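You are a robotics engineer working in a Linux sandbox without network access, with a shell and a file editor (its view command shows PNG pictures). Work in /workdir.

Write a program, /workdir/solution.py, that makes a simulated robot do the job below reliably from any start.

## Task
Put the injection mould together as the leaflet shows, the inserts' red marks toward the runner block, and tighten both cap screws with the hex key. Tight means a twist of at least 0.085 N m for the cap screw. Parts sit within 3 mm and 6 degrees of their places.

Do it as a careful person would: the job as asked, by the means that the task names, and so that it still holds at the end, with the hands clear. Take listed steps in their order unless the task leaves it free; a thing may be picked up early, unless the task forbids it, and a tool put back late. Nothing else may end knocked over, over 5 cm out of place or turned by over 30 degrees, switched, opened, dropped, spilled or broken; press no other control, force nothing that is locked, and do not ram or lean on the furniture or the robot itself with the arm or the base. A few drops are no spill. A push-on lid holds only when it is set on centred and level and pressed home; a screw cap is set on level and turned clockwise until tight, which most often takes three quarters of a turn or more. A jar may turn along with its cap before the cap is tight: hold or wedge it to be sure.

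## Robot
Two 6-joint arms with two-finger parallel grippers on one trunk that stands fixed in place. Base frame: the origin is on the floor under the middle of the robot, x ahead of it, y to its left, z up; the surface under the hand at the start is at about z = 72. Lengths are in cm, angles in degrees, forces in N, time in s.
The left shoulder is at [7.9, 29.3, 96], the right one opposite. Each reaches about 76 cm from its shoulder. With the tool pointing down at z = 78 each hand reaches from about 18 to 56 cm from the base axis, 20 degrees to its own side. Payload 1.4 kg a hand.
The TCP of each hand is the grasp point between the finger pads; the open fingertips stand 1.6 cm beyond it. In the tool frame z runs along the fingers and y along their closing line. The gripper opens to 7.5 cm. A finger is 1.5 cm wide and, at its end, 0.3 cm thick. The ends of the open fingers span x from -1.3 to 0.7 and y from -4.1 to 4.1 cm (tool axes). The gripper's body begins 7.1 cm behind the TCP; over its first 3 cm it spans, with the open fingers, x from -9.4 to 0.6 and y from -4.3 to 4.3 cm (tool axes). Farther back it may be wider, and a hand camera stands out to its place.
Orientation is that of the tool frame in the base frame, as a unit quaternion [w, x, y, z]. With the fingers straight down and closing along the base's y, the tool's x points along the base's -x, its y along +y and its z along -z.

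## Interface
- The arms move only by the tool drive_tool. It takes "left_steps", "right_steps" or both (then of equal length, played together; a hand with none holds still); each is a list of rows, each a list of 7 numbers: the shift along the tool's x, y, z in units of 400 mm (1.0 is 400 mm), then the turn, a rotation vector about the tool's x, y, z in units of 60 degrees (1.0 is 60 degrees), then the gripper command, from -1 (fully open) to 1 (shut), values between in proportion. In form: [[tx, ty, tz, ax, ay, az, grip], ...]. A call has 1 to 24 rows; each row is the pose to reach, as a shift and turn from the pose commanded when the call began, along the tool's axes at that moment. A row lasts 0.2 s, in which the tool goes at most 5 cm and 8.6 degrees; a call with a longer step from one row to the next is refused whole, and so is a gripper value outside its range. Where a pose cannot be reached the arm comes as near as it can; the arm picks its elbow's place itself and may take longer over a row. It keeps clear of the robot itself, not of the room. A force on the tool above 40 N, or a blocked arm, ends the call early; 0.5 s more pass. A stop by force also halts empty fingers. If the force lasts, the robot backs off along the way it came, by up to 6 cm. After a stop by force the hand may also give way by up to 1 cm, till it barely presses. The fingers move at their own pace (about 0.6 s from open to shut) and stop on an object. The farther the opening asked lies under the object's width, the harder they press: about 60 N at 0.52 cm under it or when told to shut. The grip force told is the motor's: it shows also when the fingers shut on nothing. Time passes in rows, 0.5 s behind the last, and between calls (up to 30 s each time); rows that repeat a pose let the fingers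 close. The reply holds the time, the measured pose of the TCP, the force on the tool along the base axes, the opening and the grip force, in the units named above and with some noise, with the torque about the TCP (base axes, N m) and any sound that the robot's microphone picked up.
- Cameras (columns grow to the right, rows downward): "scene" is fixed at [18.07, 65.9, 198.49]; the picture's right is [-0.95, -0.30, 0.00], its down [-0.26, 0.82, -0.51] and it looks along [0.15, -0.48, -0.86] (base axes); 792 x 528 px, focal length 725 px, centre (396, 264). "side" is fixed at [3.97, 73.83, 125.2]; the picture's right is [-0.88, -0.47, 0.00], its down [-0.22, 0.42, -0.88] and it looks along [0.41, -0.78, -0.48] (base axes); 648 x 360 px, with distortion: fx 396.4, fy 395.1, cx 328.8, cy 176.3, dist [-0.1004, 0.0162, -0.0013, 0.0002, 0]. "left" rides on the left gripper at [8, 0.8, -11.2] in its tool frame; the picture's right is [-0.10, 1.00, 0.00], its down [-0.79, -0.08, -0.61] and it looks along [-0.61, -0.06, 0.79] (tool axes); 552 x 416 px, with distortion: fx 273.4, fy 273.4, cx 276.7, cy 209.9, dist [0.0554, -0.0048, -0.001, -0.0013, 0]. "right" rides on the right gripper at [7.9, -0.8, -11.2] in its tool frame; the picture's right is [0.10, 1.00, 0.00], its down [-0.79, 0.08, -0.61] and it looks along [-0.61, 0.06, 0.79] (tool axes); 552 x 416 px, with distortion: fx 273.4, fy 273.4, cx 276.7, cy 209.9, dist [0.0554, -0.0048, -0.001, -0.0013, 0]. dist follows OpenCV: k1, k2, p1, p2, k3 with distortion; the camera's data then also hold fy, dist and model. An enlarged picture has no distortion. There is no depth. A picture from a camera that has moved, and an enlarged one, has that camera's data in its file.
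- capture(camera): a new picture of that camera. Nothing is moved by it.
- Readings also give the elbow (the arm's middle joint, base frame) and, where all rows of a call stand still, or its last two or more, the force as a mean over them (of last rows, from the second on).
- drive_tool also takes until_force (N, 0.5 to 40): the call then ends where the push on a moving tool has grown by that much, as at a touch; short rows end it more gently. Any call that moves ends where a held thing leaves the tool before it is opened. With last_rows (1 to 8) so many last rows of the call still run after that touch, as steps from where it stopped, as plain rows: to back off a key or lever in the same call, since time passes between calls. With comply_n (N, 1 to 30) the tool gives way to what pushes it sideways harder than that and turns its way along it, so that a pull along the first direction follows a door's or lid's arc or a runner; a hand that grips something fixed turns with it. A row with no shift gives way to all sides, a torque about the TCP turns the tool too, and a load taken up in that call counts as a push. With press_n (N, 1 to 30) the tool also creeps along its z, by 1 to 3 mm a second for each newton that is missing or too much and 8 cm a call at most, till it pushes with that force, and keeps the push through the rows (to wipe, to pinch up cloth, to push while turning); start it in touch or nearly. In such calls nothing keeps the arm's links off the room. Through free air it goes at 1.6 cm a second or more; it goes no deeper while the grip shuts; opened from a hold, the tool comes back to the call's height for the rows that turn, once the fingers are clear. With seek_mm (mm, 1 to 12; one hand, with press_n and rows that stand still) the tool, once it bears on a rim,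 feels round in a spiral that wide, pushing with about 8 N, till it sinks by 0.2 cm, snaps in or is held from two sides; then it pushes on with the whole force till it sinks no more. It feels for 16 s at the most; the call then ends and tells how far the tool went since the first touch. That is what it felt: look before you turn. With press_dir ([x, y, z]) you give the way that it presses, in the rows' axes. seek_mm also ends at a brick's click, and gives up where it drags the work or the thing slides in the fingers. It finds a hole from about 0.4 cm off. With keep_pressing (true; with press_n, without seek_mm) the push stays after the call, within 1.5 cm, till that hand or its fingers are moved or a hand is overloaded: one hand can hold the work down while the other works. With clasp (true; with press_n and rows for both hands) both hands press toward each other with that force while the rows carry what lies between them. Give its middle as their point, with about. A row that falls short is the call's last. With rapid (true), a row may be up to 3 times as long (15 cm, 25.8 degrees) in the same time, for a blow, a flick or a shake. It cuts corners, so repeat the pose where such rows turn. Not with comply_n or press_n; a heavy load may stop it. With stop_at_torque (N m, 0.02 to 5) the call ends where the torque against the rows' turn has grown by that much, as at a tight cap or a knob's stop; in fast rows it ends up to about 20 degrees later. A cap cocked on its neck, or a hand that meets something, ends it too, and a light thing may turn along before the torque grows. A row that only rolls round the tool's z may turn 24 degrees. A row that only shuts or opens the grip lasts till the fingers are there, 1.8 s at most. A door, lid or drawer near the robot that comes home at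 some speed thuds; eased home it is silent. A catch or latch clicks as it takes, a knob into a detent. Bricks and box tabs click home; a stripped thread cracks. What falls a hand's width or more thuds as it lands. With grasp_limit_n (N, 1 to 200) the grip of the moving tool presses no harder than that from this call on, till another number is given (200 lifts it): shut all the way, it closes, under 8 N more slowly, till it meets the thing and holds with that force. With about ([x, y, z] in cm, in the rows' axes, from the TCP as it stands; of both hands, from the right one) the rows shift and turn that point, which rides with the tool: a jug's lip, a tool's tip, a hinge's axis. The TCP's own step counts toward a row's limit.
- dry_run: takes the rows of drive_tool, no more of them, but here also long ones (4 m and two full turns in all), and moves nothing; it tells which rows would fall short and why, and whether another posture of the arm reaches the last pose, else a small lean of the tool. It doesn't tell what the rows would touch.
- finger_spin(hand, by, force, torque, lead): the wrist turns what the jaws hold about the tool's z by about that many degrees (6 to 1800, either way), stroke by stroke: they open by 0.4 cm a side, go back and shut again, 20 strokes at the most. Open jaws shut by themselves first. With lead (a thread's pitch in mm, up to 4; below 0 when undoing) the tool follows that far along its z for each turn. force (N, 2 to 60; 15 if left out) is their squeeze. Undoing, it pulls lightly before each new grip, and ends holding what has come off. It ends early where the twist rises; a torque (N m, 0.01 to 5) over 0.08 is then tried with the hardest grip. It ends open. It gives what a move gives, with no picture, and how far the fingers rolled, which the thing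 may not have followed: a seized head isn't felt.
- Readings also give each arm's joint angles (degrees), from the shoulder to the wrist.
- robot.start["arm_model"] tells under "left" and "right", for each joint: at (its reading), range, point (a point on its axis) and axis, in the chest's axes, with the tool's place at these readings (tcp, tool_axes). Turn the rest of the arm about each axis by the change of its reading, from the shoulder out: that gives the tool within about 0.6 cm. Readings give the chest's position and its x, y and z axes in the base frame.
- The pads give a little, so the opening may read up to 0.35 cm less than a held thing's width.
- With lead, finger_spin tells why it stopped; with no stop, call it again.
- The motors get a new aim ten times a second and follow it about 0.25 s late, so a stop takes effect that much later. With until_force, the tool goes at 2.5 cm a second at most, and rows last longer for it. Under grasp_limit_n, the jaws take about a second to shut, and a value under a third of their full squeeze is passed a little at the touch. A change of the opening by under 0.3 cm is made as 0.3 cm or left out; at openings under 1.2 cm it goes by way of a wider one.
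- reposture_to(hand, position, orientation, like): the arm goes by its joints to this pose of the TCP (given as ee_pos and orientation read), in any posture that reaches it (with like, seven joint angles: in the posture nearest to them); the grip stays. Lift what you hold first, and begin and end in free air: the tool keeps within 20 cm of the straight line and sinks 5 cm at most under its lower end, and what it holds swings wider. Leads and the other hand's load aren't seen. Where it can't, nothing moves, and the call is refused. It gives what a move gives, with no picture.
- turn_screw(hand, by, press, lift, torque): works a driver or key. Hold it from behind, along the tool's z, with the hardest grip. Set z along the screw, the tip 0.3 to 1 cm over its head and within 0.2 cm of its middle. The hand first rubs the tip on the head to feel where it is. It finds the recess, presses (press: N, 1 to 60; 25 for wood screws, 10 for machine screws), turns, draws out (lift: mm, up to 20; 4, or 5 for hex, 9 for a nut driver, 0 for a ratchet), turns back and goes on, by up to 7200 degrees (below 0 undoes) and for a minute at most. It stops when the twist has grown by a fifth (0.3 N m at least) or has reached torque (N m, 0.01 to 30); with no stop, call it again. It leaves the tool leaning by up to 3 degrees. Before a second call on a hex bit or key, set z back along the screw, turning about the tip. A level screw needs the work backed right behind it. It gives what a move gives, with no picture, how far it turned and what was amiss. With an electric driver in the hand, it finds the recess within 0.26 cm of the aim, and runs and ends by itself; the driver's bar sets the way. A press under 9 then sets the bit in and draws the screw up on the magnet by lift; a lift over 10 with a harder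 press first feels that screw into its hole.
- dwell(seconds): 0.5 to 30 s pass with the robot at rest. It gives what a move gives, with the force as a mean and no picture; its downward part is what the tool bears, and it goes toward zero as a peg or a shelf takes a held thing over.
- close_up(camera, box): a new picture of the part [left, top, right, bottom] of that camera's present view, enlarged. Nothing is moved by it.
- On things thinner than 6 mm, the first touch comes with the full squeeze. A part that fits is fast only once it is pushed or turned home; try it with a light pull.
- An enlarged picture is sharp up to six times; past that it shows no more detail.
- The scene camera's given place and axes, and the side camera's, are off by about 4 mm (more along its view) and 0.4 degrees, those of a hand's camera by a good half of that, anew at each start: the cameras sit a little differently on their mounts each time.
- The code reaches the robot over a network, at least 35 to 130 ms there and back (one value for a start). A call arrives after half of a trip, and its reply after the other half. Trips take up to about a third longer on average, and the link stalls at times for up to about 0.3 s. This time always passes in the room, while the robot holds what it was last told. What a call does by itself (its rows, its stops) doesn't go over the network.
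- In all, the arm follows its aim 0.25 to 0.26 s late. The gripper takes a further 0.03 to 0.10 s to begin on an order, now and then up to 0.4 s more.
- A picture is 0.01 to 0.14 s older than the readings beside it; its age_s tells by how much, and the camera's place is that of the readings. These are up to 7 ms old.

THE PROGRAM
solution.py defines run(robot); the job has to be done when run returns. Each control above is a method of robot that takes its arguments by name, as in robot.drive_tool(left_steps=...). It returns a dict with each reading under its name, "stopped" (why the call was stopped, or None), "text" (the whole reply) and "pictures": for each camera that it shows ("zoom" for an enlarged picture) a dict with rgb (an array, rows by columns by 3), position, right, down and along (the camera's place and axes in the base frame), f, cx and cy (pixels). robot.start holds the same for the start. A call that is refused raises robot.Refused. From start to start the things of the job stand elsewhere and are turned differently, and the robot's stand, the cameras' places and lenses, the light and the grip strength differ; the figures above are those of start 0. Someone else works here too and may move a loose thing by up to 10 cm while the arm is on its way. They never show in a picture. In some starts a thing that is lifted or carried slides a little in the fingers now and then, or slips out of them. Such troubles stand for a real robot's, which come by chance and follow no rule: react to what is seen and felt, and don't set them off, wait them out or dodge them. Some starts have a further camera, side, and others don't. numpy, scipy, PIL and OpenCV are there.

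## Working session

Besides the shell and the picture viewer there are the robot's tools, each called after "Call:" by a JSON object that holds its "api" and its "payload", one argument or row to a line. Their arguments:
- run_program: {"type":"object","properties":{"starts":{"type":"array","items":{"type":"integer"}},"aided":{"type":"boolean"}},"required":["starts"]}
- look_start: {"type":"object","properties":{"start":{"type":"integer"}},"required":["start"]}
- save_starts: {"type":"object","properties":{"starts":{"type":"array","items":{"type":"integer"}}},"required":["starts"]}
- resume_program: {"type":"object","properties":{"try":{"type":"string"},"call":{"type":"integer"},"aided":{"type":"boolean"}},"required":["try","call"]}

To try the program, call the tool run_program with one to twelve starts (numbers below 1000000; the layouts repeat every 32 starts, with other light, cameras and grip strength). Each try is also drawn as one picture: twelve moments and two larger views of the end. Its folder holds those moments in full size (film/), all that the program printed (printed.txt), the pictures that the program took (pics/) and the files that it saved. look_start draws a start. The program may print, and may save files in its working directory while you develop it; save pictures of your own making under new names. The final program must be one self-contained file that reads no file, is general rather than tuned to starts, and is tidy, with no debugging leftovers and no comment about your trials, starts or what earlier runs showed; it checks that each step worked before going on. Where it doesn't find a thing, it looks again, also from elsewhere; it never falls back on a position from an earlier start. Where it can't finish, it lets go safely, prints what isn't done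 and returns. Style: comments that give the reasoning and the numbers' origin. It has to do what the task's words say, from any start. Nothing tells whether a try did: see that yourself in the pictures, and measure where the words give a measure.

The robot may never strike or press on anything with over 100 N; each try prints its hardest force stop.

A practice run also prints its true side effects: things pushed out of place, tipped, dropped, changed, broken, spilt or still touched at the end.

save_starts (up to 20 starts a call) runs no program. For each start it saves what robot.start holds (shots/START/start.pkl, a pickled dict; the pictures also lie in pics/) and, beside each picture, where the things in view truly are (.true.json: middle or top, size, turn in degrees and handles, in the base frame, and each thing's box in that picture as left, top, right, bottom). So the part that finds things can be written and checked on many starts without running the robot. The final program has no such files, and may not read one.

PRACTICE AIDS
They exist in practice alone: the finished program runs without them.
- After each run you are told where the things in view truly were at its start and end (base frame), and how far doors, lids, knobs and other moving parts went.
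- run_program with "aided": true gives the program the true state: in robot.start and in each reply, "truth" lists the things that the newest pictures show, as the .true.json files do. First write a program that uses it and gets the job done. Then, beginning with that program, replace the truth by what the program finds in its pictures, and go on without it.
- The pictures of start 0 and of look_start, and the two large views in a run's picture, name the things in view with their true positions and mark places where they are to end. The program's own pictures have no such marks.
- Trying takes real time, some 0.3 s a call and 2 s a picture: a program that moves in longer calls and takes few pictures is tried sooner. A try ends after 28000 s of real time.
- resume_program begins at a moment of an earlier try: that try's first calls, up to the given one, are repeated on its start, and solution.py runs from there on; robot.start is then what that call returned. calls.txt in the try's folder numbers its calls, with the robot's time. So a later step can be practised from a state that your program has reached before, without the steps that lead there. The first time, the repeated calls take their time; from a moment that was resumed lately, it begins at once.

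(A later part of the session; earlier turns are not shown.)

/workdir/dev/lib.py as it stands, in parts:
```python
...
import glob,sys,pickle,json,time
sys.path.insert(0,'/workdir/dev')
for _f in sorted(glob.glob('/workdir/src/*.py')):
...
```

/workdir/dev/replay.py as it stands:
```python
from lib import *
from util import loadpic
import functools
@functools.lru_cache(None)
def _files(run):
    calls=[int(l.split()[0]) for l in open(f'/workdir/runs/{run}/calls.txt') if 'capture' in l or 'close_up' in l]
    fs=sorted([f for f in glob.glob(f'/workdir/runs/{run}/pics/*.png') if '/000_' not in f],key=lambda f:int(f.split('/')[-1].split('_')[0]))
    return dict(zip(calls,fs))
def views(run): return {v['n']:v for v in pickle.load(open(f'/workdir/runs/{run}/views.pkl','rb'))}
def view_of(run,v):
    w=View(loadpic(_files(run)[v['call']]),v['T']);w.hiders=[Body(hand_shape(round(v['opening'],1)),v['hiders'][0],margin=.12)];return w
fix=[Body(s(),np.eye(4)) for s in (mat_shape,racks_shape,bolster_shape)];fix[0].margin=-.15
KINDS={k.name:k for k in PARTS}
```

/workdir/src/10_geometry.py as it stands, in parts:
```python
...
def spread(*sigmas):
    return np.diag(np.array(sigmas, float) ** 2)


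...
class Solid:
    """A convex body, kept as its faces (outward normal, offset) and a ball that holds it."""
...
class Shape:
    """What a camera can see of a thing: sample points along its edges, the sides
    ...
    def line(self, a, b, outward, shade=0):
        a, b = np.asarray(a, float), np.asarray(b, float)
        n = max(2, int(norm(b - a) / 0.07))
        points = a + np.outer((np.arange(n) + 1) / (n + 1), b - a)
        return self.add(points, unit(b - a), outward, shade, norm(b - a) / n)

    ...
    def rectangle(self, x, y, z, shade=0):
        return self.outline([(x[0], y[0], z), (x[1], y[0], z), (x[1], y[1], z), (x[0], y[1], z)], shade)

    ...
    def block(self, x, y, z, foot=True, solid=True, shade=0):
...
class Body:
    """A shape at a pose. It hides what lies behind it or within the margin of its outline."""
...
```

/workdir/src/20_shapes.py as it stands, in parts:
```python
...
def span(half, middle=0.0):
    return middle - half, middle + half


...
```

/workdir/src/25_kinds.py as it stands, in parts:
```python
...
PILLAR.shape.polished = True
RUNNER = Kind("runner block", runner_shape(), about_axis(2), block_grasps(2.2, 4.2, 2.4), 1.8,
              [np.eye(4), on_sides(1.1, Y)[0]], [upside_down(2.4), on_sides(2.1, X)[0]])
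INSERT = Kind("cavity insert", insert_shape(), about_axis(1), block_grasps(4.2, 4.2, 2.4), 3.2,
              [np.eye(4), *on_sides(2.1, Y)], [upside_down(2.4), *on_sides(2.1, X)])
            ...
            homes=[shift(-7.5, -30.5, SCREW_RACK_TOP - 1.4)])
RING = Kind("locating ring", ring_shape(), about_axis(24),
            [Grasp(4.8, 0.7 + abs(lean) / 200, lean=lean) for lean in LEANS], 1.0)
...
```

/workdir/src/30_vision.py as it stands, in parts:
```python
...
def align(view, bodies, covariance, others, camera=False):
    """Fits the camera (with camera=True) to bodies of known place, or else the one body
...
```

View /tmp/a.png

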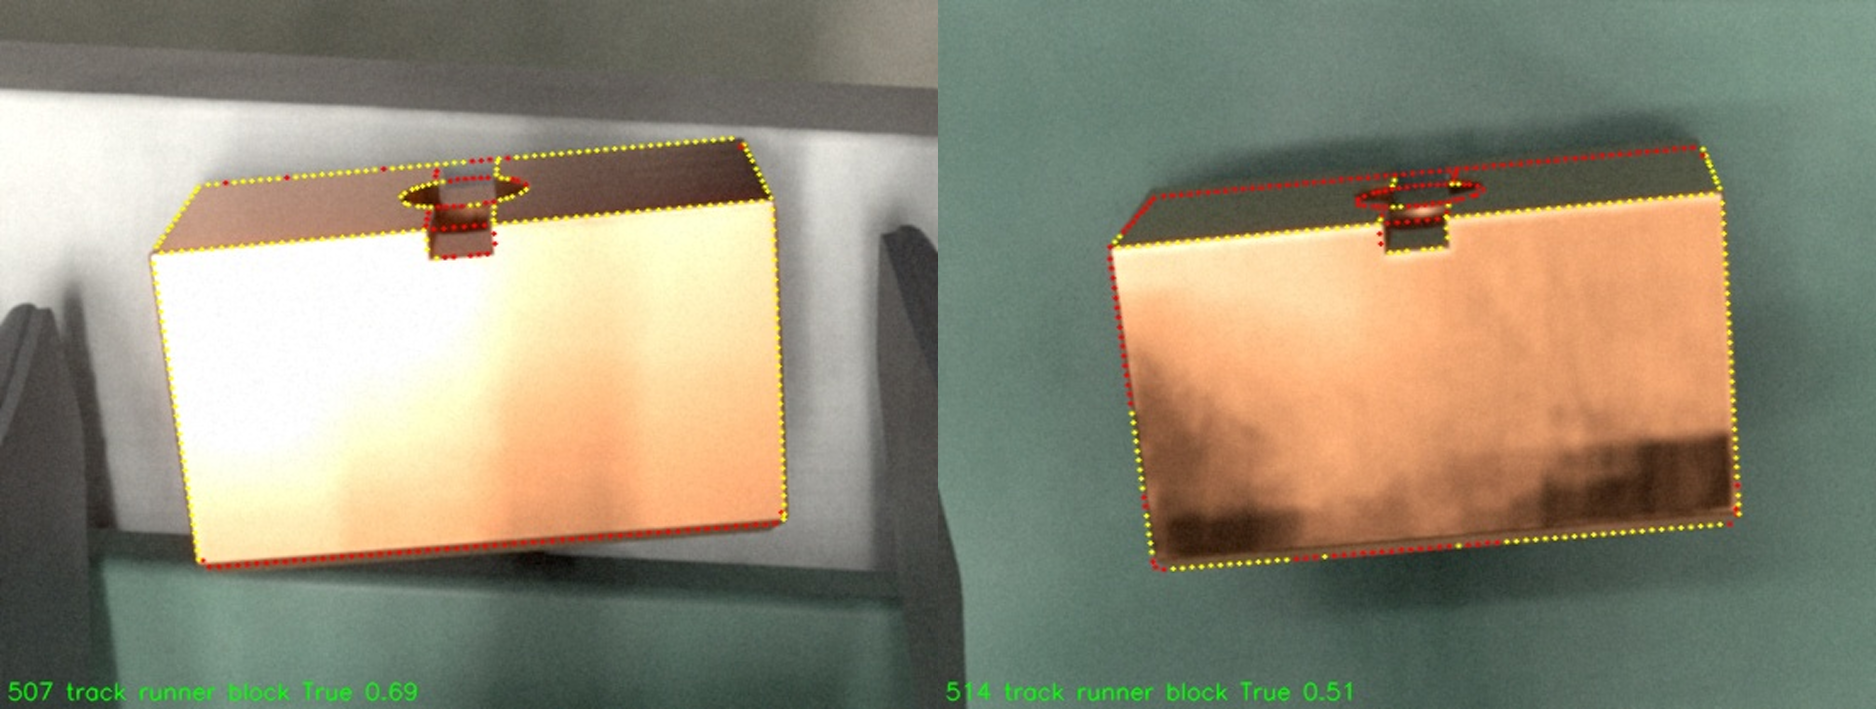

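```bash
cd /workdir; cp -r src /tmp/src_backup_0545; cat > /tmp/t1.py <<'E'
import sys; sys.path.insert(0,'/workdir/dev')
from lib import *
from replay import *
def runner(c,inset):
    shape = Shape().block(span(1.1), span(2.1), (c, 2.4))
    if inset:
        shape.rectangle(span(1.1-c), span(2.1-c), 0)
        shape.solids=[Solid([(x*(1.1-i),y*(2.1-i),z) for x in(-1,1) for y in(-1,1) for i,z in((c,0),(0,c),(0,2.4))])]
    else: shape.solids = [box(span(1.1), span(2.1), (0, 2.4))]
    for x, y in itertools.product((-1, 1), span(0.23)):
        shape.line((0.45 * x, y, 2.4), (1.1 * x, y, 2.4), Y).line((1.1 * x, y, 2.4), (1.1 * x, y, 2.2), Y)
        shape.line((1.1 * x, y, 2.2), (1.1 * x, 0, 2.2), Z)
    return shape.rim(0.46, 2.4).rim(0.46, 0)
def insert(c,inset):
    shape = Shape().block(span(2.1), span(2.1), (c, 2.4))
    for side in (-1, 1):
        shape.rim(0.42, 2.2, (0.7, 0.85 * side), shade=0)
        shape.rectangle((-2.08, -1.71), (0.4 * side, 1.6 * side), 2.42)
    if inset:
        shape.rectangle(span(2.1-c), span(2.1-c), 0)
        shape.solids=[Solid([(x*(2.1-i),y*(2.1-i),z) for x in(-1,1) for y in(-1,1) for i,z in((c,0),(0,c),(0,2.2))]), box((-2.1, -1.7), span(2.1), (c, 2.4))]
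    else: shape.solids = [box(span(2.1), span(2.1), (0, 2.2)), box((-2.1, -1.7), span(2.1), (0, 2.4))]
    return shape
def test(items,shapes):
    out=[]
    for run,n in items:
        v=views(run)[n];view=view_of(run,v);row=[]
        for s in shapes:
            b=Body(s,v['P']);align(view,[b],spread(.06,.06,.06,.8,.8,1.5),fix);row.append(b.match)
        out.append(row)
    print(np.round(np.mean(out,0),3),np.round(np.min(out,0),2),len(out))
def pick(runs,kind,cond):
    return [(r,n) for r in runs for n,v in views(r).items() if v['kind']==kind and v['ok'] and cond(n,v)]
S=[runner(.08,0)]+[runner(c,1) for c in(.08,.1,.12,.15)]
test([('040_start18',n) for n in (504,505,506,507,508,509,511,514,602,603,604,605,606,607,608,610,611)],S)
test(pick(['040_start3','040_start7','040_start2'],'runner block',lambda n,v:v['match']>.8 and v['P'][2,2]>.9)[::3],S)
S=[insert(.11,0)]+[insert(c,1) for c in(.08,.1,.12,.15)]
test([('040_start5',n) for n in (1140,1141,1145,1150)],S)
test(pick(['040_start3','040_start7','040_start2'],'cavity insert',lambda n,v:v['match']>.8 and v['P'][2,2]>.9)[::5],S)
def ring(black,shade):
    shape = Shape(black=black).rod(2.4, (0, 0, 0), (0, 0, 1.1), shade, solid=False)
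    for radius, z in itertools.product((2.4, -1.33), (0, 1.1)): shape.rim(radius, z,shade=shade)
    shape.solids=RING.shape.solids;return shape
test(pick(['040_start3','040_start7','040_start2','040_start1','040_start9','040_start15','040_start21','040_start28'],'locating ring',lambda n,v:v['match']>.6)[::3]+[('040_start26',1613)],[ring(1,1),ring(1,0),ring(0,0)])
E
./p /tmp/t1.py
```

```text
[0.74 0.74 0.77 0.79 0.79] [0.59 0.62 0.66 0.66 0.62] 17
[0.89 0.88 0.89 0.89 0.89] [0.81 0.76 0.83 0.82 0.82] 23
[0.97 0.5  0.5  0.49 0.49] [0.88 0.47 0.47 0.47 0.46] 4
[0.91 0.91 0.91 0.9  0.91] [0.8  0.79 0.8  0.81 0.81] 24
[0.82 0.9  0.89] [0.62 0.77 0.73] 77
```

```bash
cd /workdir && wc -l src/*.py && cat src/00_head.py src/10_geometry.py src/20_shapes.py src/25_kinds.py
```

```text
    13 src/00_head.py
   226 src/10_geometry.py
   160 src/20_shapes.py
   141 src/25_kinds.py
   236 src/30_vision.py
   286 src/40_arm.py
    91 src/45_room.py
   110 src/47_plan.py
   111 src/50_bench.py
   368 src/55_finding.py
   245 src/60_handling.py
   164 src/65_screws.py
   194 src/70_job.py
  2345 total
"""Puts the injection mould together and tightens its two cap screws."""
import functools
import itertools
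from contextlib import suppress

import cv2
import numpy as np
from scipy.spatial import ConvexHull
from scipy.spatial.transform import Rotation


class Setback(Exception):
    """A step didn't work out; it can be tried again from what is then seen."""
# ---------------------------------------------------------------- geometry
# Lengths are in cm and angles in degrees. A pose is a 4 x 4 matrix; a twist
# is a shift and a rotation vector, six numbers.

RAD = np.pi / 180
X, Y, Z = np.eye(3)
DOWN = np.diag([-1.0, 1.0, -1.0])   # fingers down, camera toward the robot


def norm(v):
    return float(np.linalg.norm(v))


def unit(v):
    v = np.asarray(v, float)
    return v / (np.linalg.norm(v, axis=-1, keepdims=True) + 1e-12)


def rot(vector):
    return cv2.Rodrigues(np.asarray(vector, float) * RAD)[0]


def rotvec(R):
    skew = np.array([R[2, 1] - R[1, 2], R[0, 2] - R[2, 0], R[1, 0] - R[0, 1]]) / 2
    angle = np.arctan2(norm(skew), (np.trace(R) - 1) / 2)
    return unit(skew) * angle / RAD if angle < 3 else Rotation.from_matrix(R).as_rotvec() / RAD


def pose(R=None, p=(0, 0, 0)):
    T = np.eye(4)
    T[:3, 3] = p
    if R is not None:
        T[:3, :3] = R
    return T


def shift(*p):
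    return pose(None, p if len(p) == 3 else p[0])


def turn(vector):
    return pose(rot(vector))


def inv(T):
    return pose(T[:3, :3].T, -T[:3, :3].T @ T[:3, 3])


def at(T, points):
    return np.asarray(points, float) @ T[:3, :3].T + T[:3, 3]


def from_twist(v):
    return pose(rot(v[3:]), v[:3])


def twist(T):
    return np.r_[T[:3, 3], rotvec(T[:3, :3])]


def carried(covariance, T):
    """The covariance of a twist in one frame, in another frame in which that one lies at T."""
    A = np.kron(np.eye(2), T[:3, :3])
    A[:3, 3:] = np.cross(T[:3, 3], T[:3, :3].T).T * RAD
    return A @ covariance @ A.T


def spread(*sigmas):
    return np.diag(np.array(sigmas, float) ** 2)


def angle_between(a, b):
    return float(np.arctan2(norm(np.cross(a, b)), np.dot(a, b)) / RAD)


def swing(a, b):
    """The least rotation that takes direction a to direction b."""
    axis = np.cross(a, b)
    if norm(axis) < 1e-9:
        axis = np.cross(a, X if abs(a[0]) < 0.9 else Y)
    return rot(unit(axis) * angle_between(a, b))


def turn_about(point, R):
    return pose(R, point - R @ point)


def heading(v):
    return float(np.arctan2(v[1], v[0]) / RAD)


def wrap(angle, period=360):
    return (angle + period / 2) % period - period / 2


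def weights(*sigmas):
    return np.diag(1 / np.array(sigmas, float) ** 2)


def circle(radius, z=0.0, centre=(0, 0), n=12):
    a = np.arange(n) * 2 * np.pi / n
    return np.c_[centre[0] + radius * np.cos(a), centre[1] + radius * np.sin(a), np.full(n, z)]


class Solid:
    """A convex body, kept as its faces (outward normal, offset) and a ball that holds it."""

    def __init__(self, corners):
        self.corners = np.asarray(corners, float)
        self.faces = np.unique(ConvexHull(self.corners).equations.round(5), axis=0)
        self.centre = (self.corners.min(0) + self.corners.max(0)) / 2
        self.radius = np.linalg.norm(self.corners - self.centre, axis=1).max()

    def clearance(self, points):
        """Distance of each point from the body (too small off its edges), below 0 inside."""
        return (points @ self.faces[:, :3].T + self.faces[:, 3]).max(-1)

    def hides(self, points, eye, margin):
        a = points @ self.faces[:, :3].T + self.faces[:, 3] - margin
        b = self.faces[:, :3] @ eye + self.faces[:, 3] - margin
        t = a / np.where(np.abs(a - b) < 1e-9, 1e-9, a - b)
        enter = np.where((a > 0) & (b <= 0), t, 0).max(1)
        leave = np.where((a <= 0) & (b > 0), t, 1).min(1)
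        return (enter < leave) & ~((a > 0) & (b > 0)).any(1)


def box(x, y, z):
    return Solid(list(itertools.product(x, y, z)))


class Crowd:
    """Many solids at their poses, for measuring many points' distances from them at once."""

    def __init__(self, placed):
        faces = [solid.faces @ inv(T) for solid, T in placed]
        self.firsts = np.cumsum([0] + [len(f) for f in faces[:-1]])
        self.faces = np.concatenate(faces).astype(np.float32)

    def clearance(self, points):
        beyond = self.faces[:, :3] @ points.T.astype(np.float32) + self.faces[:, 3:]
        return np.maximum.reduceat(beyond, self.firsts).min(0)


class Shape:
    """What a camera can see of a thing: sample points along its edges, the sides
    of its round parts, and the solids that hide other things or are in a hand's way.

    An edge point has a tangent, an outward direction, and a shade: 1 where the
    inner side is known to be the darker, -1 the lighter, 0 where light decides.
    """

    def __init__(self, black=False):
        self.black = black     # such a thing shows only its outline against the background
        self.polished = False  # such a one mirrors what it stands on
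        self.edges = np.zeros((0, 11))
        self.rods = []
        self.solids = []

    def add(self, points, tangents, outward, shade, step):
        n = len(points)
        self.edges = np.r_[self.edges, np.c_[points, np.broadcast_to(tangents, (n, 3)),
                                             np.broadcast_to(outward, (n, 3)),
                                             np.full(n, shade), np.full(n, step)]]
        return self

    def line(self, a, b, outward, shade=0):
        a, b = np.asarray(a, float), np.asarray(b, float)
        n = max(2, int(norm(b - a) / 0.07))
        points = a + np.outer((np.arange(n) + 1) / (n + 1), b - a)
        return self.add(points, unit(b - a), outward, shade, norm(b - a) / n)

    def outline(self, corners, shade=0):
        corners = np.asarray(corners, float)
        for a, b in zip(corners, np.roll(corners, -1, 0)):
            away, along = (a + b) / 2 - corners.mean(0), unit(b - a)
            self.line(a, b, unit(away - along * (away @ along)), shade)
        return self

    def rectangle(self, x, y, z, shade=0):
        return self.outline([(x[0], y[0], z), (x[1], y[0], z), (x[1], y[1], z), (x[0], y[1], z)], shade)

    def rim(self, radius, z, centre=(0, 0), shade=1):
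        """With a radius below 0, outward is toward the centre."""
        n = int(np.clip(abs(radius) * 110, 24, 120))
        outward = circle(1.0, n=n)
        return self.add(circle(radius, z, centre, n), np.cross(Z, outward), outward, shade, 2 * np.pi * abs(radius) / n)

    def block(self, x, y, z, foot=True, solid=True, shade=0):
        self.rectangle(x, y, z[1], shade)
        if foot:
            self.rectangle(x, y, z[0])
        for a, b in itertools.product(x, y):
            self.line((a, b, z[0]), (a, b, z[1]), unit([a - np.mean(x), b - np.mean(y), 0]))
        if solid:
            self.solids.append(box(x, y, z))
        return self

    def rod(self, radius, a, b, shade=0, solid=True):
        a, b = np.asarray(a, float), np.asarray(b, float)
        self.rods.append((radius, a, b, shade))
        if solid:
            section = circle(radius) @ swing(Z, unit(b - a)).T
            self.solids.append(Solid(np.r_[section + a, section + b]))
        return self

    def seen_from(self, eye):
        """All edge points, with the outlines that the round parts show to this eye."""
        sides = Shape()
        for radius, a, b, shade in self.rods:
            axis = unit(b - a)
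            toward = eye - a - axis * ((eye - a) @ axis)
            c = radius / max(norm(toward), radius * 1.01)
            for side in (-1, 1):
                outward = c * unit(toward) + side * np.sqrt(1 - c * c) * np.cross(axis, unit(toward))
                sides.line(a + radius * outward, b + radius * outward, outward, shade)
        return np.r_[self.edges, sides.edges]


class Body:
    """A shape at a pose. It hides what lies behind it or within the margin of its outline."""

    def __init__(self, shape, T, margin=0.08):
        self.shape, self.T, self.margin = shape, T, margin
        self.seen = 0          # edge points that were in view in the last fit
        self.length = 0.0      # of the edges that they stand for
        self.match = 0.0       # the share of them that lay on an edge of the picture
# ---------------------------------------------------------------- the things
# The station's frame has its origin on the mat under the middle of the bolster, y along
# the bolster (to the robot's left) and z up. Sizes were measured in enlarged pictures.
# A part's own frame has its origin in the middle of the face that goes down in the mould.

TABLE = -0.8                 # the mat is this thick
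MAT_X, MAT_Y = (-16.0, 16.9), (-43.0, 43.0)
BOLSTER_TOP, POCKET_FLOOR, INSERT_TOP, PLATE_TOP = 2.8, 1.6, 4.0, 5.4
PILLAR_HOLES = [(x, y) for x in (1.6, -1.6) for y in (-9.0, 9.0)]
CORE_HOLES = [(x, y) for x in (0.85, -0.85) for y in (-4.3, 4.3)]
SCREW_HOLES = [(0.0, -7.0), (0.0, 7.0)]
PIN_RACK_HOLES = [(2.0, 25.1 + 3.6 * k) for k in range(5)]
PILLAR_RACK_HOLES = [(9.5, 25.5 + 4.5 * k) for k in range(4)]
SCREW_RACK_HOLES = [(-7.5, -22.17), (-7.5, -26.0)]
PIN_RACK_TOP, PILLAR_RACK_TOP, SCREW_RACK_TOP = 1.4, 2.18, 2.56
SCREW_LENGTH, RECESS_DEPTH = 3.7, 0.4
SCREW_START, SCREW_HOME = 2.7, 2.29     # the height of a screw's tip on the thread's beginning, and run down
HOLE_FLOOR = 0.4             # of the holes in the racks and in the bolster


def span(half, middle=0.0):
    return middle - half, middle + half


def mat_shape():
    shape = Shape().block(MAT_X, MAT_Y, (TABLE, 0), foot=False)
    shape.solids.append(box(span(60), span(90), (TABLE - 5, TABLE)))
    return shape


def leaflet_shape():
    """The foot of the leaflet, in strips. Its pictures of the parts are not to be taken for parts."""
    shape = Shape()
    shape.solids = [Solid([(x, y + across, z) for across in (0, 13) for x, z in ((22.5, -1), (27, 9), (30, -1))])
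                    for y in range(-27, 25, 13)]
    return shape


def racks_shape():
    shape = Shape()
    for x, y, top in [((0.7, 3.3), (23.3, 41.3), PIN_RACK_TOP), ((8.0, 11.0), (23.5, 41.0), PILLAR_RACK_TOP),
                      ((-9.1, -5.9), (-32.7, -20.36), SCREW_RACK_TOP),
                      ((-1.65, 3.55), (-34.52, -32.52), 1.32), ((-1.65, 0.73), (-27.0, -26.0), 1.32)]:
        shape.block(x, y, (0, top), foot=False, shade=-1)
    for centre in PIN_RACK_HOLES:
        shape.rim(0.455, PIN_RACK_TOP, centre)
    for centre in SCREW_RACK_HOLES:
        shape.rim(0.35, SCREW_RACK_TOP, centre)
    return shape


def bolster_shape():
    shape = Shape().block(span(4.5), span(11.5), (0, BOLSTER_TOP), foot=False, solid=False)
    for centre in PILLAR_HOLES:
        shape.rim(0.615, BOLSTER_TOP, centre)
    for centre in SCREW_HOLES:
        shape.rim(0.3, BOLSTER_TOP, centre)
    for y in (span(2.14, -3.6), span(1.14), span(2.14, 3.6)):
        shape.rectangle(span(2.14), y, BOLSTER_TOP)
    shape.rim(0.415, POCKET_FLOOR)
    # The floor, and the walls round and between the pockets.
    shape.solids += [box(span(4.5), span(11.5), (0, POCKET_FLOOR))]
    for side in (-1, 1):
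        for x, y in [((2.14 * side, 4.5 * side), span(11.5)), (span(2.14), (5.74 * side, 11.5 * side)),
                     (span(2.14), (1.14 * side, 1.46 * side))]:
            shape.solids.append(box(x, y, (POCKET_FLOOR, BOLSTER_TOP)))
    return shape


def pin_shape(radius, length, chamfer):
    shape = Shape().rod(radius, (0, 0, chamfer), (0, 0, length - chamfer))
    for z, inward in ((0, chamfer), (length, -chamfer)):
        shape.rim(radius - chamfer, z, shade=0).rim(radius, z + inward, shade=0)
    return shape


def insert_shape():
    """The red marks lie on the side toward -x."""
    shape = Shape().block(span(2.1), span(2.1), (0.11, 2.4))
    for side in (-1, 1):
        shape.rim(0.42, 2.2, (0.7, 0.85 * side), shade=0)
        shape.rectangle((-2.08, -1.71), (0.4 * side, 1.6 * side), 2.42)
    shape.solids = [box(span(2.1), span(2.1), (0, 2.2)), box((-2.1, -1.7), span(2.1), (0, 2.4))]
    return shape


def runner_shape():
    shape = Shape().block(span(1.1), span(2.1), (0.08, 2.4))
    shape.solids = [box(span(1.1), span(2.1), (0, 2.4))]
    for x, y in itertools.product((-1, 1), span(0.23)):      # the groove across its top
        shape.line((0.45 * x, y, 2.4), (1.1 * x, y, 2.4), Y).line((1.1 * x, y, 2.4), (1.1 * x, y, 2.2), Y)
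        shape.line((1.1 * x, y, 2.2), (1.1 * x, 0, 2.2), Z)
    return shape.rim(0.46, 2.4).rim(0.46, 0)


def plate_shape():
    shape = Shape().block(span(2.8), span(10.5), (0, 1.4))
    for radius, centres in ((0.65, PILLAR_HOLES), (0.475, CORE_HOLES), (0.335, SCREW_HOLES), (0.615, [(0, 0)])):
        for centre in centres:
            shape.rim(radius, 1.4, centre, shade=0)
    return shape


def screw_shape():
    shape = Shape(black=True).rod(0.293, (0, 0, 0.1), (0, 0, 3.1), 1).rod(0.486, (0, 0, 3.1), (0, 0, 3.69), 1)
    return shape.rim(0.22, 0.02).rim(0.29, 0.11).rim(0.486, 3.1).rim(0.48, 3.7)


def bush_shape():
    shape = Shape().rod(0.6, (0, 0, 0.1), (0, 0, 1.4)).rod(1.3, (0, 0, 1.4), (0, 0, 2.68))
    for radius, z in ((0.5, 0), (1.3, 1.4), (1.3, 2.68), (1.18, 2.8), (0.67, 2.8)):
        shape.rim(radius, z, shade=0)
    return shape


def ring_shape():
    shape = Shape(black=True).rod(2.4, (0, 0, 0), (0, 0, 1.1), 1, solid=False)
    for radius, z in itertools.product((2.4, -1.33), (0, 1.1)):
        shape.rim(radius, z)
    inner, outer = circle(1.36), circle(2.4)
    for k in range(12):
        wedge = np.r_[inner[[k - 1, k]], outer[[k - 1, k]]]
        shape.solids.append(Solid(np.r_[wedge, wedge + 1.1 * Z]))
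    return shape


KEY_LENGTH, KEY_ARM = 9.26, 3.34      # to the middle of the bend, from either end


def key_shape():
    """The long arm stands on the origin; the short one points along +x."""
    shape = Shape(black=True).rod(0.27, (0, 0, 0), (0, 0, KEY_LENGTH - 0.7))
    shape.rod(0.27, (0.7, 0, KEY_LENGTH), (KEY_ARM, 0, KEY_LENGTH)).rim(0.27, 0, shade=0)
    section = circle(0.27, n=6)[:, [2, 1, 0]] + (KEY_ARM, 0, KEY_LENGTH)
    shape.outline(section).solids.append(box((-0.2, 0.7), span(0.25), (KEY_LENGTH - 0.7, KEY_LENGTH + 0.2)))
    return shape


# One finger in the tool's axes: (x, z) round its face, and its thickness there.
FINGER_TIP = [(0.6, 1.6, 0.3), (-0.5, 1.6, 0.3), (-1.4, 0.7, 0.45), (-2.66, -1.13, 0.77), (0.6, -1.13, 0.77)]
FINGER_ROOT = [(0.6, -1.13, 0.77), (-2.66, -1.13, 0.77), (-5.1, -3.5, 1.75), (-7, -4.5, 2.2), (0.6, -6.1, 2.9), (-7, -6.1, 2.4)]


@functools.lru_cache(None)
def hand_shape(opening):
    """The fingers at an opening, and the gripper's body as far as the hand's camera sees it."""
    shape = Shape()
    for side in (-1, 1):
        def point(x, z, thickness=0.0):
            return x, side * (opening / 2 + thickness), z
        for piece in (FINGER_TIP, FINGER_ROOT):
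            shape.solids.append(Solid([point(*p) for p in piece] + [point(*p[:2]) for p in piece]))
        outer = [point(0.58, 1.4, 0.33), point(0.6, -1.13, 0.77), point(0.6, -3.5, 1.75)]
        inner = [point(0.4, 1.61), point(-0.5, 1.61), point(-1.39, 0.7), point(-3.05, -1.7)]
        for points, outward in ((outer, side * Y), (inner, -side * Y)):
                shape.line(a, b, outward, 1)
        shape.line(point(0.58, 1.6, 0.03), point(0.58, 1.6, 0.2), Z, 1)
    shape.solids += [box((-9.4, 0.9), span(5.5), (-10, -5.3))]
    return shape
# ---------------------------------------------------------------- how each kind is held and laid down

class Grasp:
    """A tool pose G in a part's frame: the point `pad` of the tool meets the part's axis at
    `height`. A lean above 0 lowers the gripper's body, one below 0 its camera. Cost weighs
    the grasp in a plan, and `mould` is what is added for fitting the part with it."""

    def __init__(self, width, height, pad=(0, 0, 1.1), yaw=0, lean=0, cost=0.0, mould=None, about=np.eye(4)):
        self.G = about @ pose(rot(yaw * Z) @ rot(lean * Y) @ DOWN, height * Z) @ inv(shift(pad))
        self.width, self.cost = width, cost
        self.mould = (lean / 14) ** 2 if mould is None else mould


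NEVER = 1e3


class Kind:
    """Turns are the moves that leave the part as it was; rests the ways in which it can be laid
    down, and falls further ones in which it may be found; homes its places in the racks. Drop is
    how far over its seat it is let go, where the fingers can't follow it all the way."""

    def __init__(self, name, shape, turns, grasps, weight, rests=(np.eye(4),), falls=(), homes=(), drop=0.0):
        self.name, self.shape, self.grasps, self.weight, self.rests, self.homes = name, shape, grasps, weight, rests, homes
        self.turns, self.drop = np.array(turns), drop
        self.round = len(turns) > 4
        corners = np.concatenate([s.corners for s in shape.solids])
        self.middle = (corners.min(0) + corners.max(0)) / 2
        self.radius = np.linalg.norm(corners - self.middle, axis=1).max()
        self.skin = np.concatenate([np.linspace(a, b, int(norm(b - a) / 0.3) + 2) for s in shape.solids
                                    for a, b in s.corners[ConvexHull(s.corners).simplices[:, :2]]])
        self.points = np.r_[corners[::1 + len(corners) // 50], shape.edges[::30, :3], self.skin[::1 + len(self.skin) // 23]]
        self.lies, self.fallen = self.turned(rests), self.turned(falls)
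        self.ups = np.concatenate([(rest @ self.turns)[:, 2, :3] for rest in (*rests, *falls)])

    def turned(self, rests):
        """Every way of lying so on a level top, in turns that move no point by over 0.45 cm."""
        lies = []
        for rest in rests:
            alike = np.isclose((rest @ self.turns)[:, 2, :3], rest[2, :3], atol=0.01).all(1).sum()
            count = 1 if alike > 4 else max(int(14 * self.radius), 30) // alike
            lies += [turn(360 / alike * k / count * Z) @ rest for k in range(count)]
        return np.reshape(lies, (-1, 4, 4))


def about_axis(count):
    return [turn(360 * k / count * Z) for k in range(count)]


def lying(radius, length, slope=0.0):
    """A rod laid down, its foot toward +x."""
    return shift(0, 0, radius) @ turn((slope - 90) * Y) @ shift(0, 0, -length / 2)


def rod_grasps(radius, middle, top, yaw=0):
    """For a rod that lies: the fingers' lowest corner reaches to 0.1 cm over the table. The hand can lean
    50 degrees toward the camera's side before it meets the table. Taken so at its top, the rod can be
    stood up by leaning the hand the other way for the rest of the quarter turn."""
    grasps = []
    for way, slant in itertools.product((1, -1), (-50, -42, -35, -18, 0, 18, 35)):
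        lean, down = slant + 90 * way, (-np.sin(slant * RAD), np.cos(slant * RAD))
        corner = 0.6 if slant < 0 else -0.5
        x = (corner - (radius - 0.1) * down[0]) * min(1.0, abs(slant) / 50)
        pad = x, 0, 1.6 - (radius - 0.1 - (corner - x) * down[0]) / down[1]
        stands = 0 < lean < 60
        grasps.append(Grasp(2 * radius, top if stands else middle, pad, yaw, lean, mould=4 + abs(lean - 48) / 8 if stands else NEVER))
    return grasps


def pin_kind(name, radius, length, chamfer, depth, weight, holes=()):
    """Depth is how far the fingers reach down a pin that stands."""
    standing = [Grasp(2 * radius, length - depth + 0.5, lean=lean) for lean in (0, 12, 25, -15, -30, -45)]
    flip = turn_about(length / 2 * Z, rot(180 * Y))
    return Kind(name, pin_shape(radius, length, chamfer), about_axis(24) + [flip @ S for S in about_axis(24)],
                standing + rod_grasps(radius, length / 2, length - 0.45), weight,
                [np.eye(4), lying(radius, length)], homes=[shift(*hole, HOLE_FLOOR) for hole in holes])


def block_grasps(*size):
    """Across each pair of faces and from all round, the pads 0.7 cm from the middle toward the
    hand: so the fingertips stay clear of the table, and of the bolster when the block is home."""
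    grasps = []
    for R, lean in itertools.product([rot(90 * k * Z) for k in range(4)] + [rot(90 * X), rot(-90 * X)], range(-180, 180, 15)):
        toward = R @ rot(lean * Y) @ Z
        pad = np.minimum(np.array(size) / 2 - 0.5, 0.7) * np.clip(toward / 0.7, -1, 1) ** 3 + size[2] / 2 * Z
        grasps.append(Grasp(np.abs(R[:, 1]) @ size, 0, lean=lean, mould=(lean / 10) ** 2, about=pose(R, pad)))
    return grasps


def on_sides(half, axis):
    return [shift(0, 0, half) @ turn(90 * way * axis) @ shift(0, 0, -1.2) for way in (1, -1)]


def upside_down(height):
    return shift(0, 0, height) @ turn(180 * Y)


LEANS = (0, 15, -15, -28, -40, -46, -51)
# Weights (N) are those of steel, brass and copper of these sizes; the plate's is from the sag that it causes.
BRASS = pin_kind("brass sprue pin", 0.4, 3.4, 0.1, 1.0, 0.15, PIN_RACK_HOLES)
CORE = pin_kind("core pin", 0.4, 2.6, 0.1, 0.9, 0.1)
PILLAR = pin_kind("guide pillar", 0.6, 5.6, 0.15, 1.8, 0.5, PILLAR_RACK_HOLES)
PILLAR.shape.polished = True
RUNNER = Kind("runner block", runner_shape(), about_axis(2), block_grasps(2.2, 4.2, 2.4), 1.8,
              [np.eye(4), on_sides(1.1, Y)[0]], [upside_down(2.4), on_sides(2.1, X)[0]])
INSERT = Kind("cavity insert", insert_shape(), about_axis(1), block_grasps(4.2, 4.2, 2.4), 3.2,
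              [np.eye(4), *on_sides(2.1, Y)], [upside_down(2.4), *on_sides(2.1, X)])
PLATE = Kind("mould plate", plate_shape(), about_axis(2),
             [Grasp(5.6, 0.75 + abs(lean) / 200, yaw=90, lean=lean) for lean in LEANS], 4.3)
SCREW = Kind("cap screw", screw_shape(), about_axis(24),
             rod_grasps(0.5, 3.4, 3.4) + [Grasp(1.0, 3.4, (0, 0, 1.35), lean=lean) for lean in (0, 15, -15)], 0.1,
             [lying(0.39, 3.7, 4.8)], drop=0.6)
BUSH = Kind("sprue bush", bush_shape(), about_axis(24), [Grasp(2.6, 2.2, lean=lean) for lean in LEANS], 0.6,
            homes=[shift(-7.5, -30.5, SCREW_RACK_TOP - 1.4)])
RING = Kind("locating ring", ring_shape(), about_axis(24),
            [Grasp(4.8, 0.7 + abs(lean) / 200, lean=lean) for lean in LEANS], 1.0)
KEY_HOME = pose(np.array([X, Z, -Y]).T, (-0.67, -24.23, 1.57))
KEY = Kind("hex key", key_shape(), about_axis(1), rod_grasps(0.27, 5.8, 5.8, 90), 0.25,
           [lying(0.27, KEY_LENGTH) @ turn(90 * way * Z) for way in (1, -1)], homes=[KEY_HOME])
# For work the key is taken on its rests with the hand leaning 32 degrees, and stood up by leaning it 58 degrees
# the other way. Rolled 15 degrees toward the robot, the hand reaches far rests, and its body still clears the mat.
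WORKING_GRASP = Grasp(0.55, 4.7, (0, 0, 1.2), yaw=-75, lean=-58)
PARTS = [BRASS, RUNNER] + [INSERT] * 2 + [CORE] * 4 + [PILLAR] * 4 + [PLATE] + [SCREW] * 2 + [BUSH, RING, KEY]


class Part(Body):
    """T is None while it isn't known where the part is; doubt is T's covariance."""

    def __init__(self, kind, T=None):
        super().__init__(kind.shape, T)
        self.kind, self.doubt = kind, spread(0.1, 0.1, 0.05, 1, 1, 1)
        self.fitted = self.lost = False
        self.only_view = None      # the one picture that it was found in, where that leaves its pose in doubt

    def middle(self):
        return at(self.T, self.kind.middle)

    def points(self):
        return at(self.T, self.kind.points)

    def has_fallen(self):
        return bool(((self.kind.fallen @ self.kind.turns[:, None])[..., 2, :3] @ self.T[2, :3] > 0.8).any())
```

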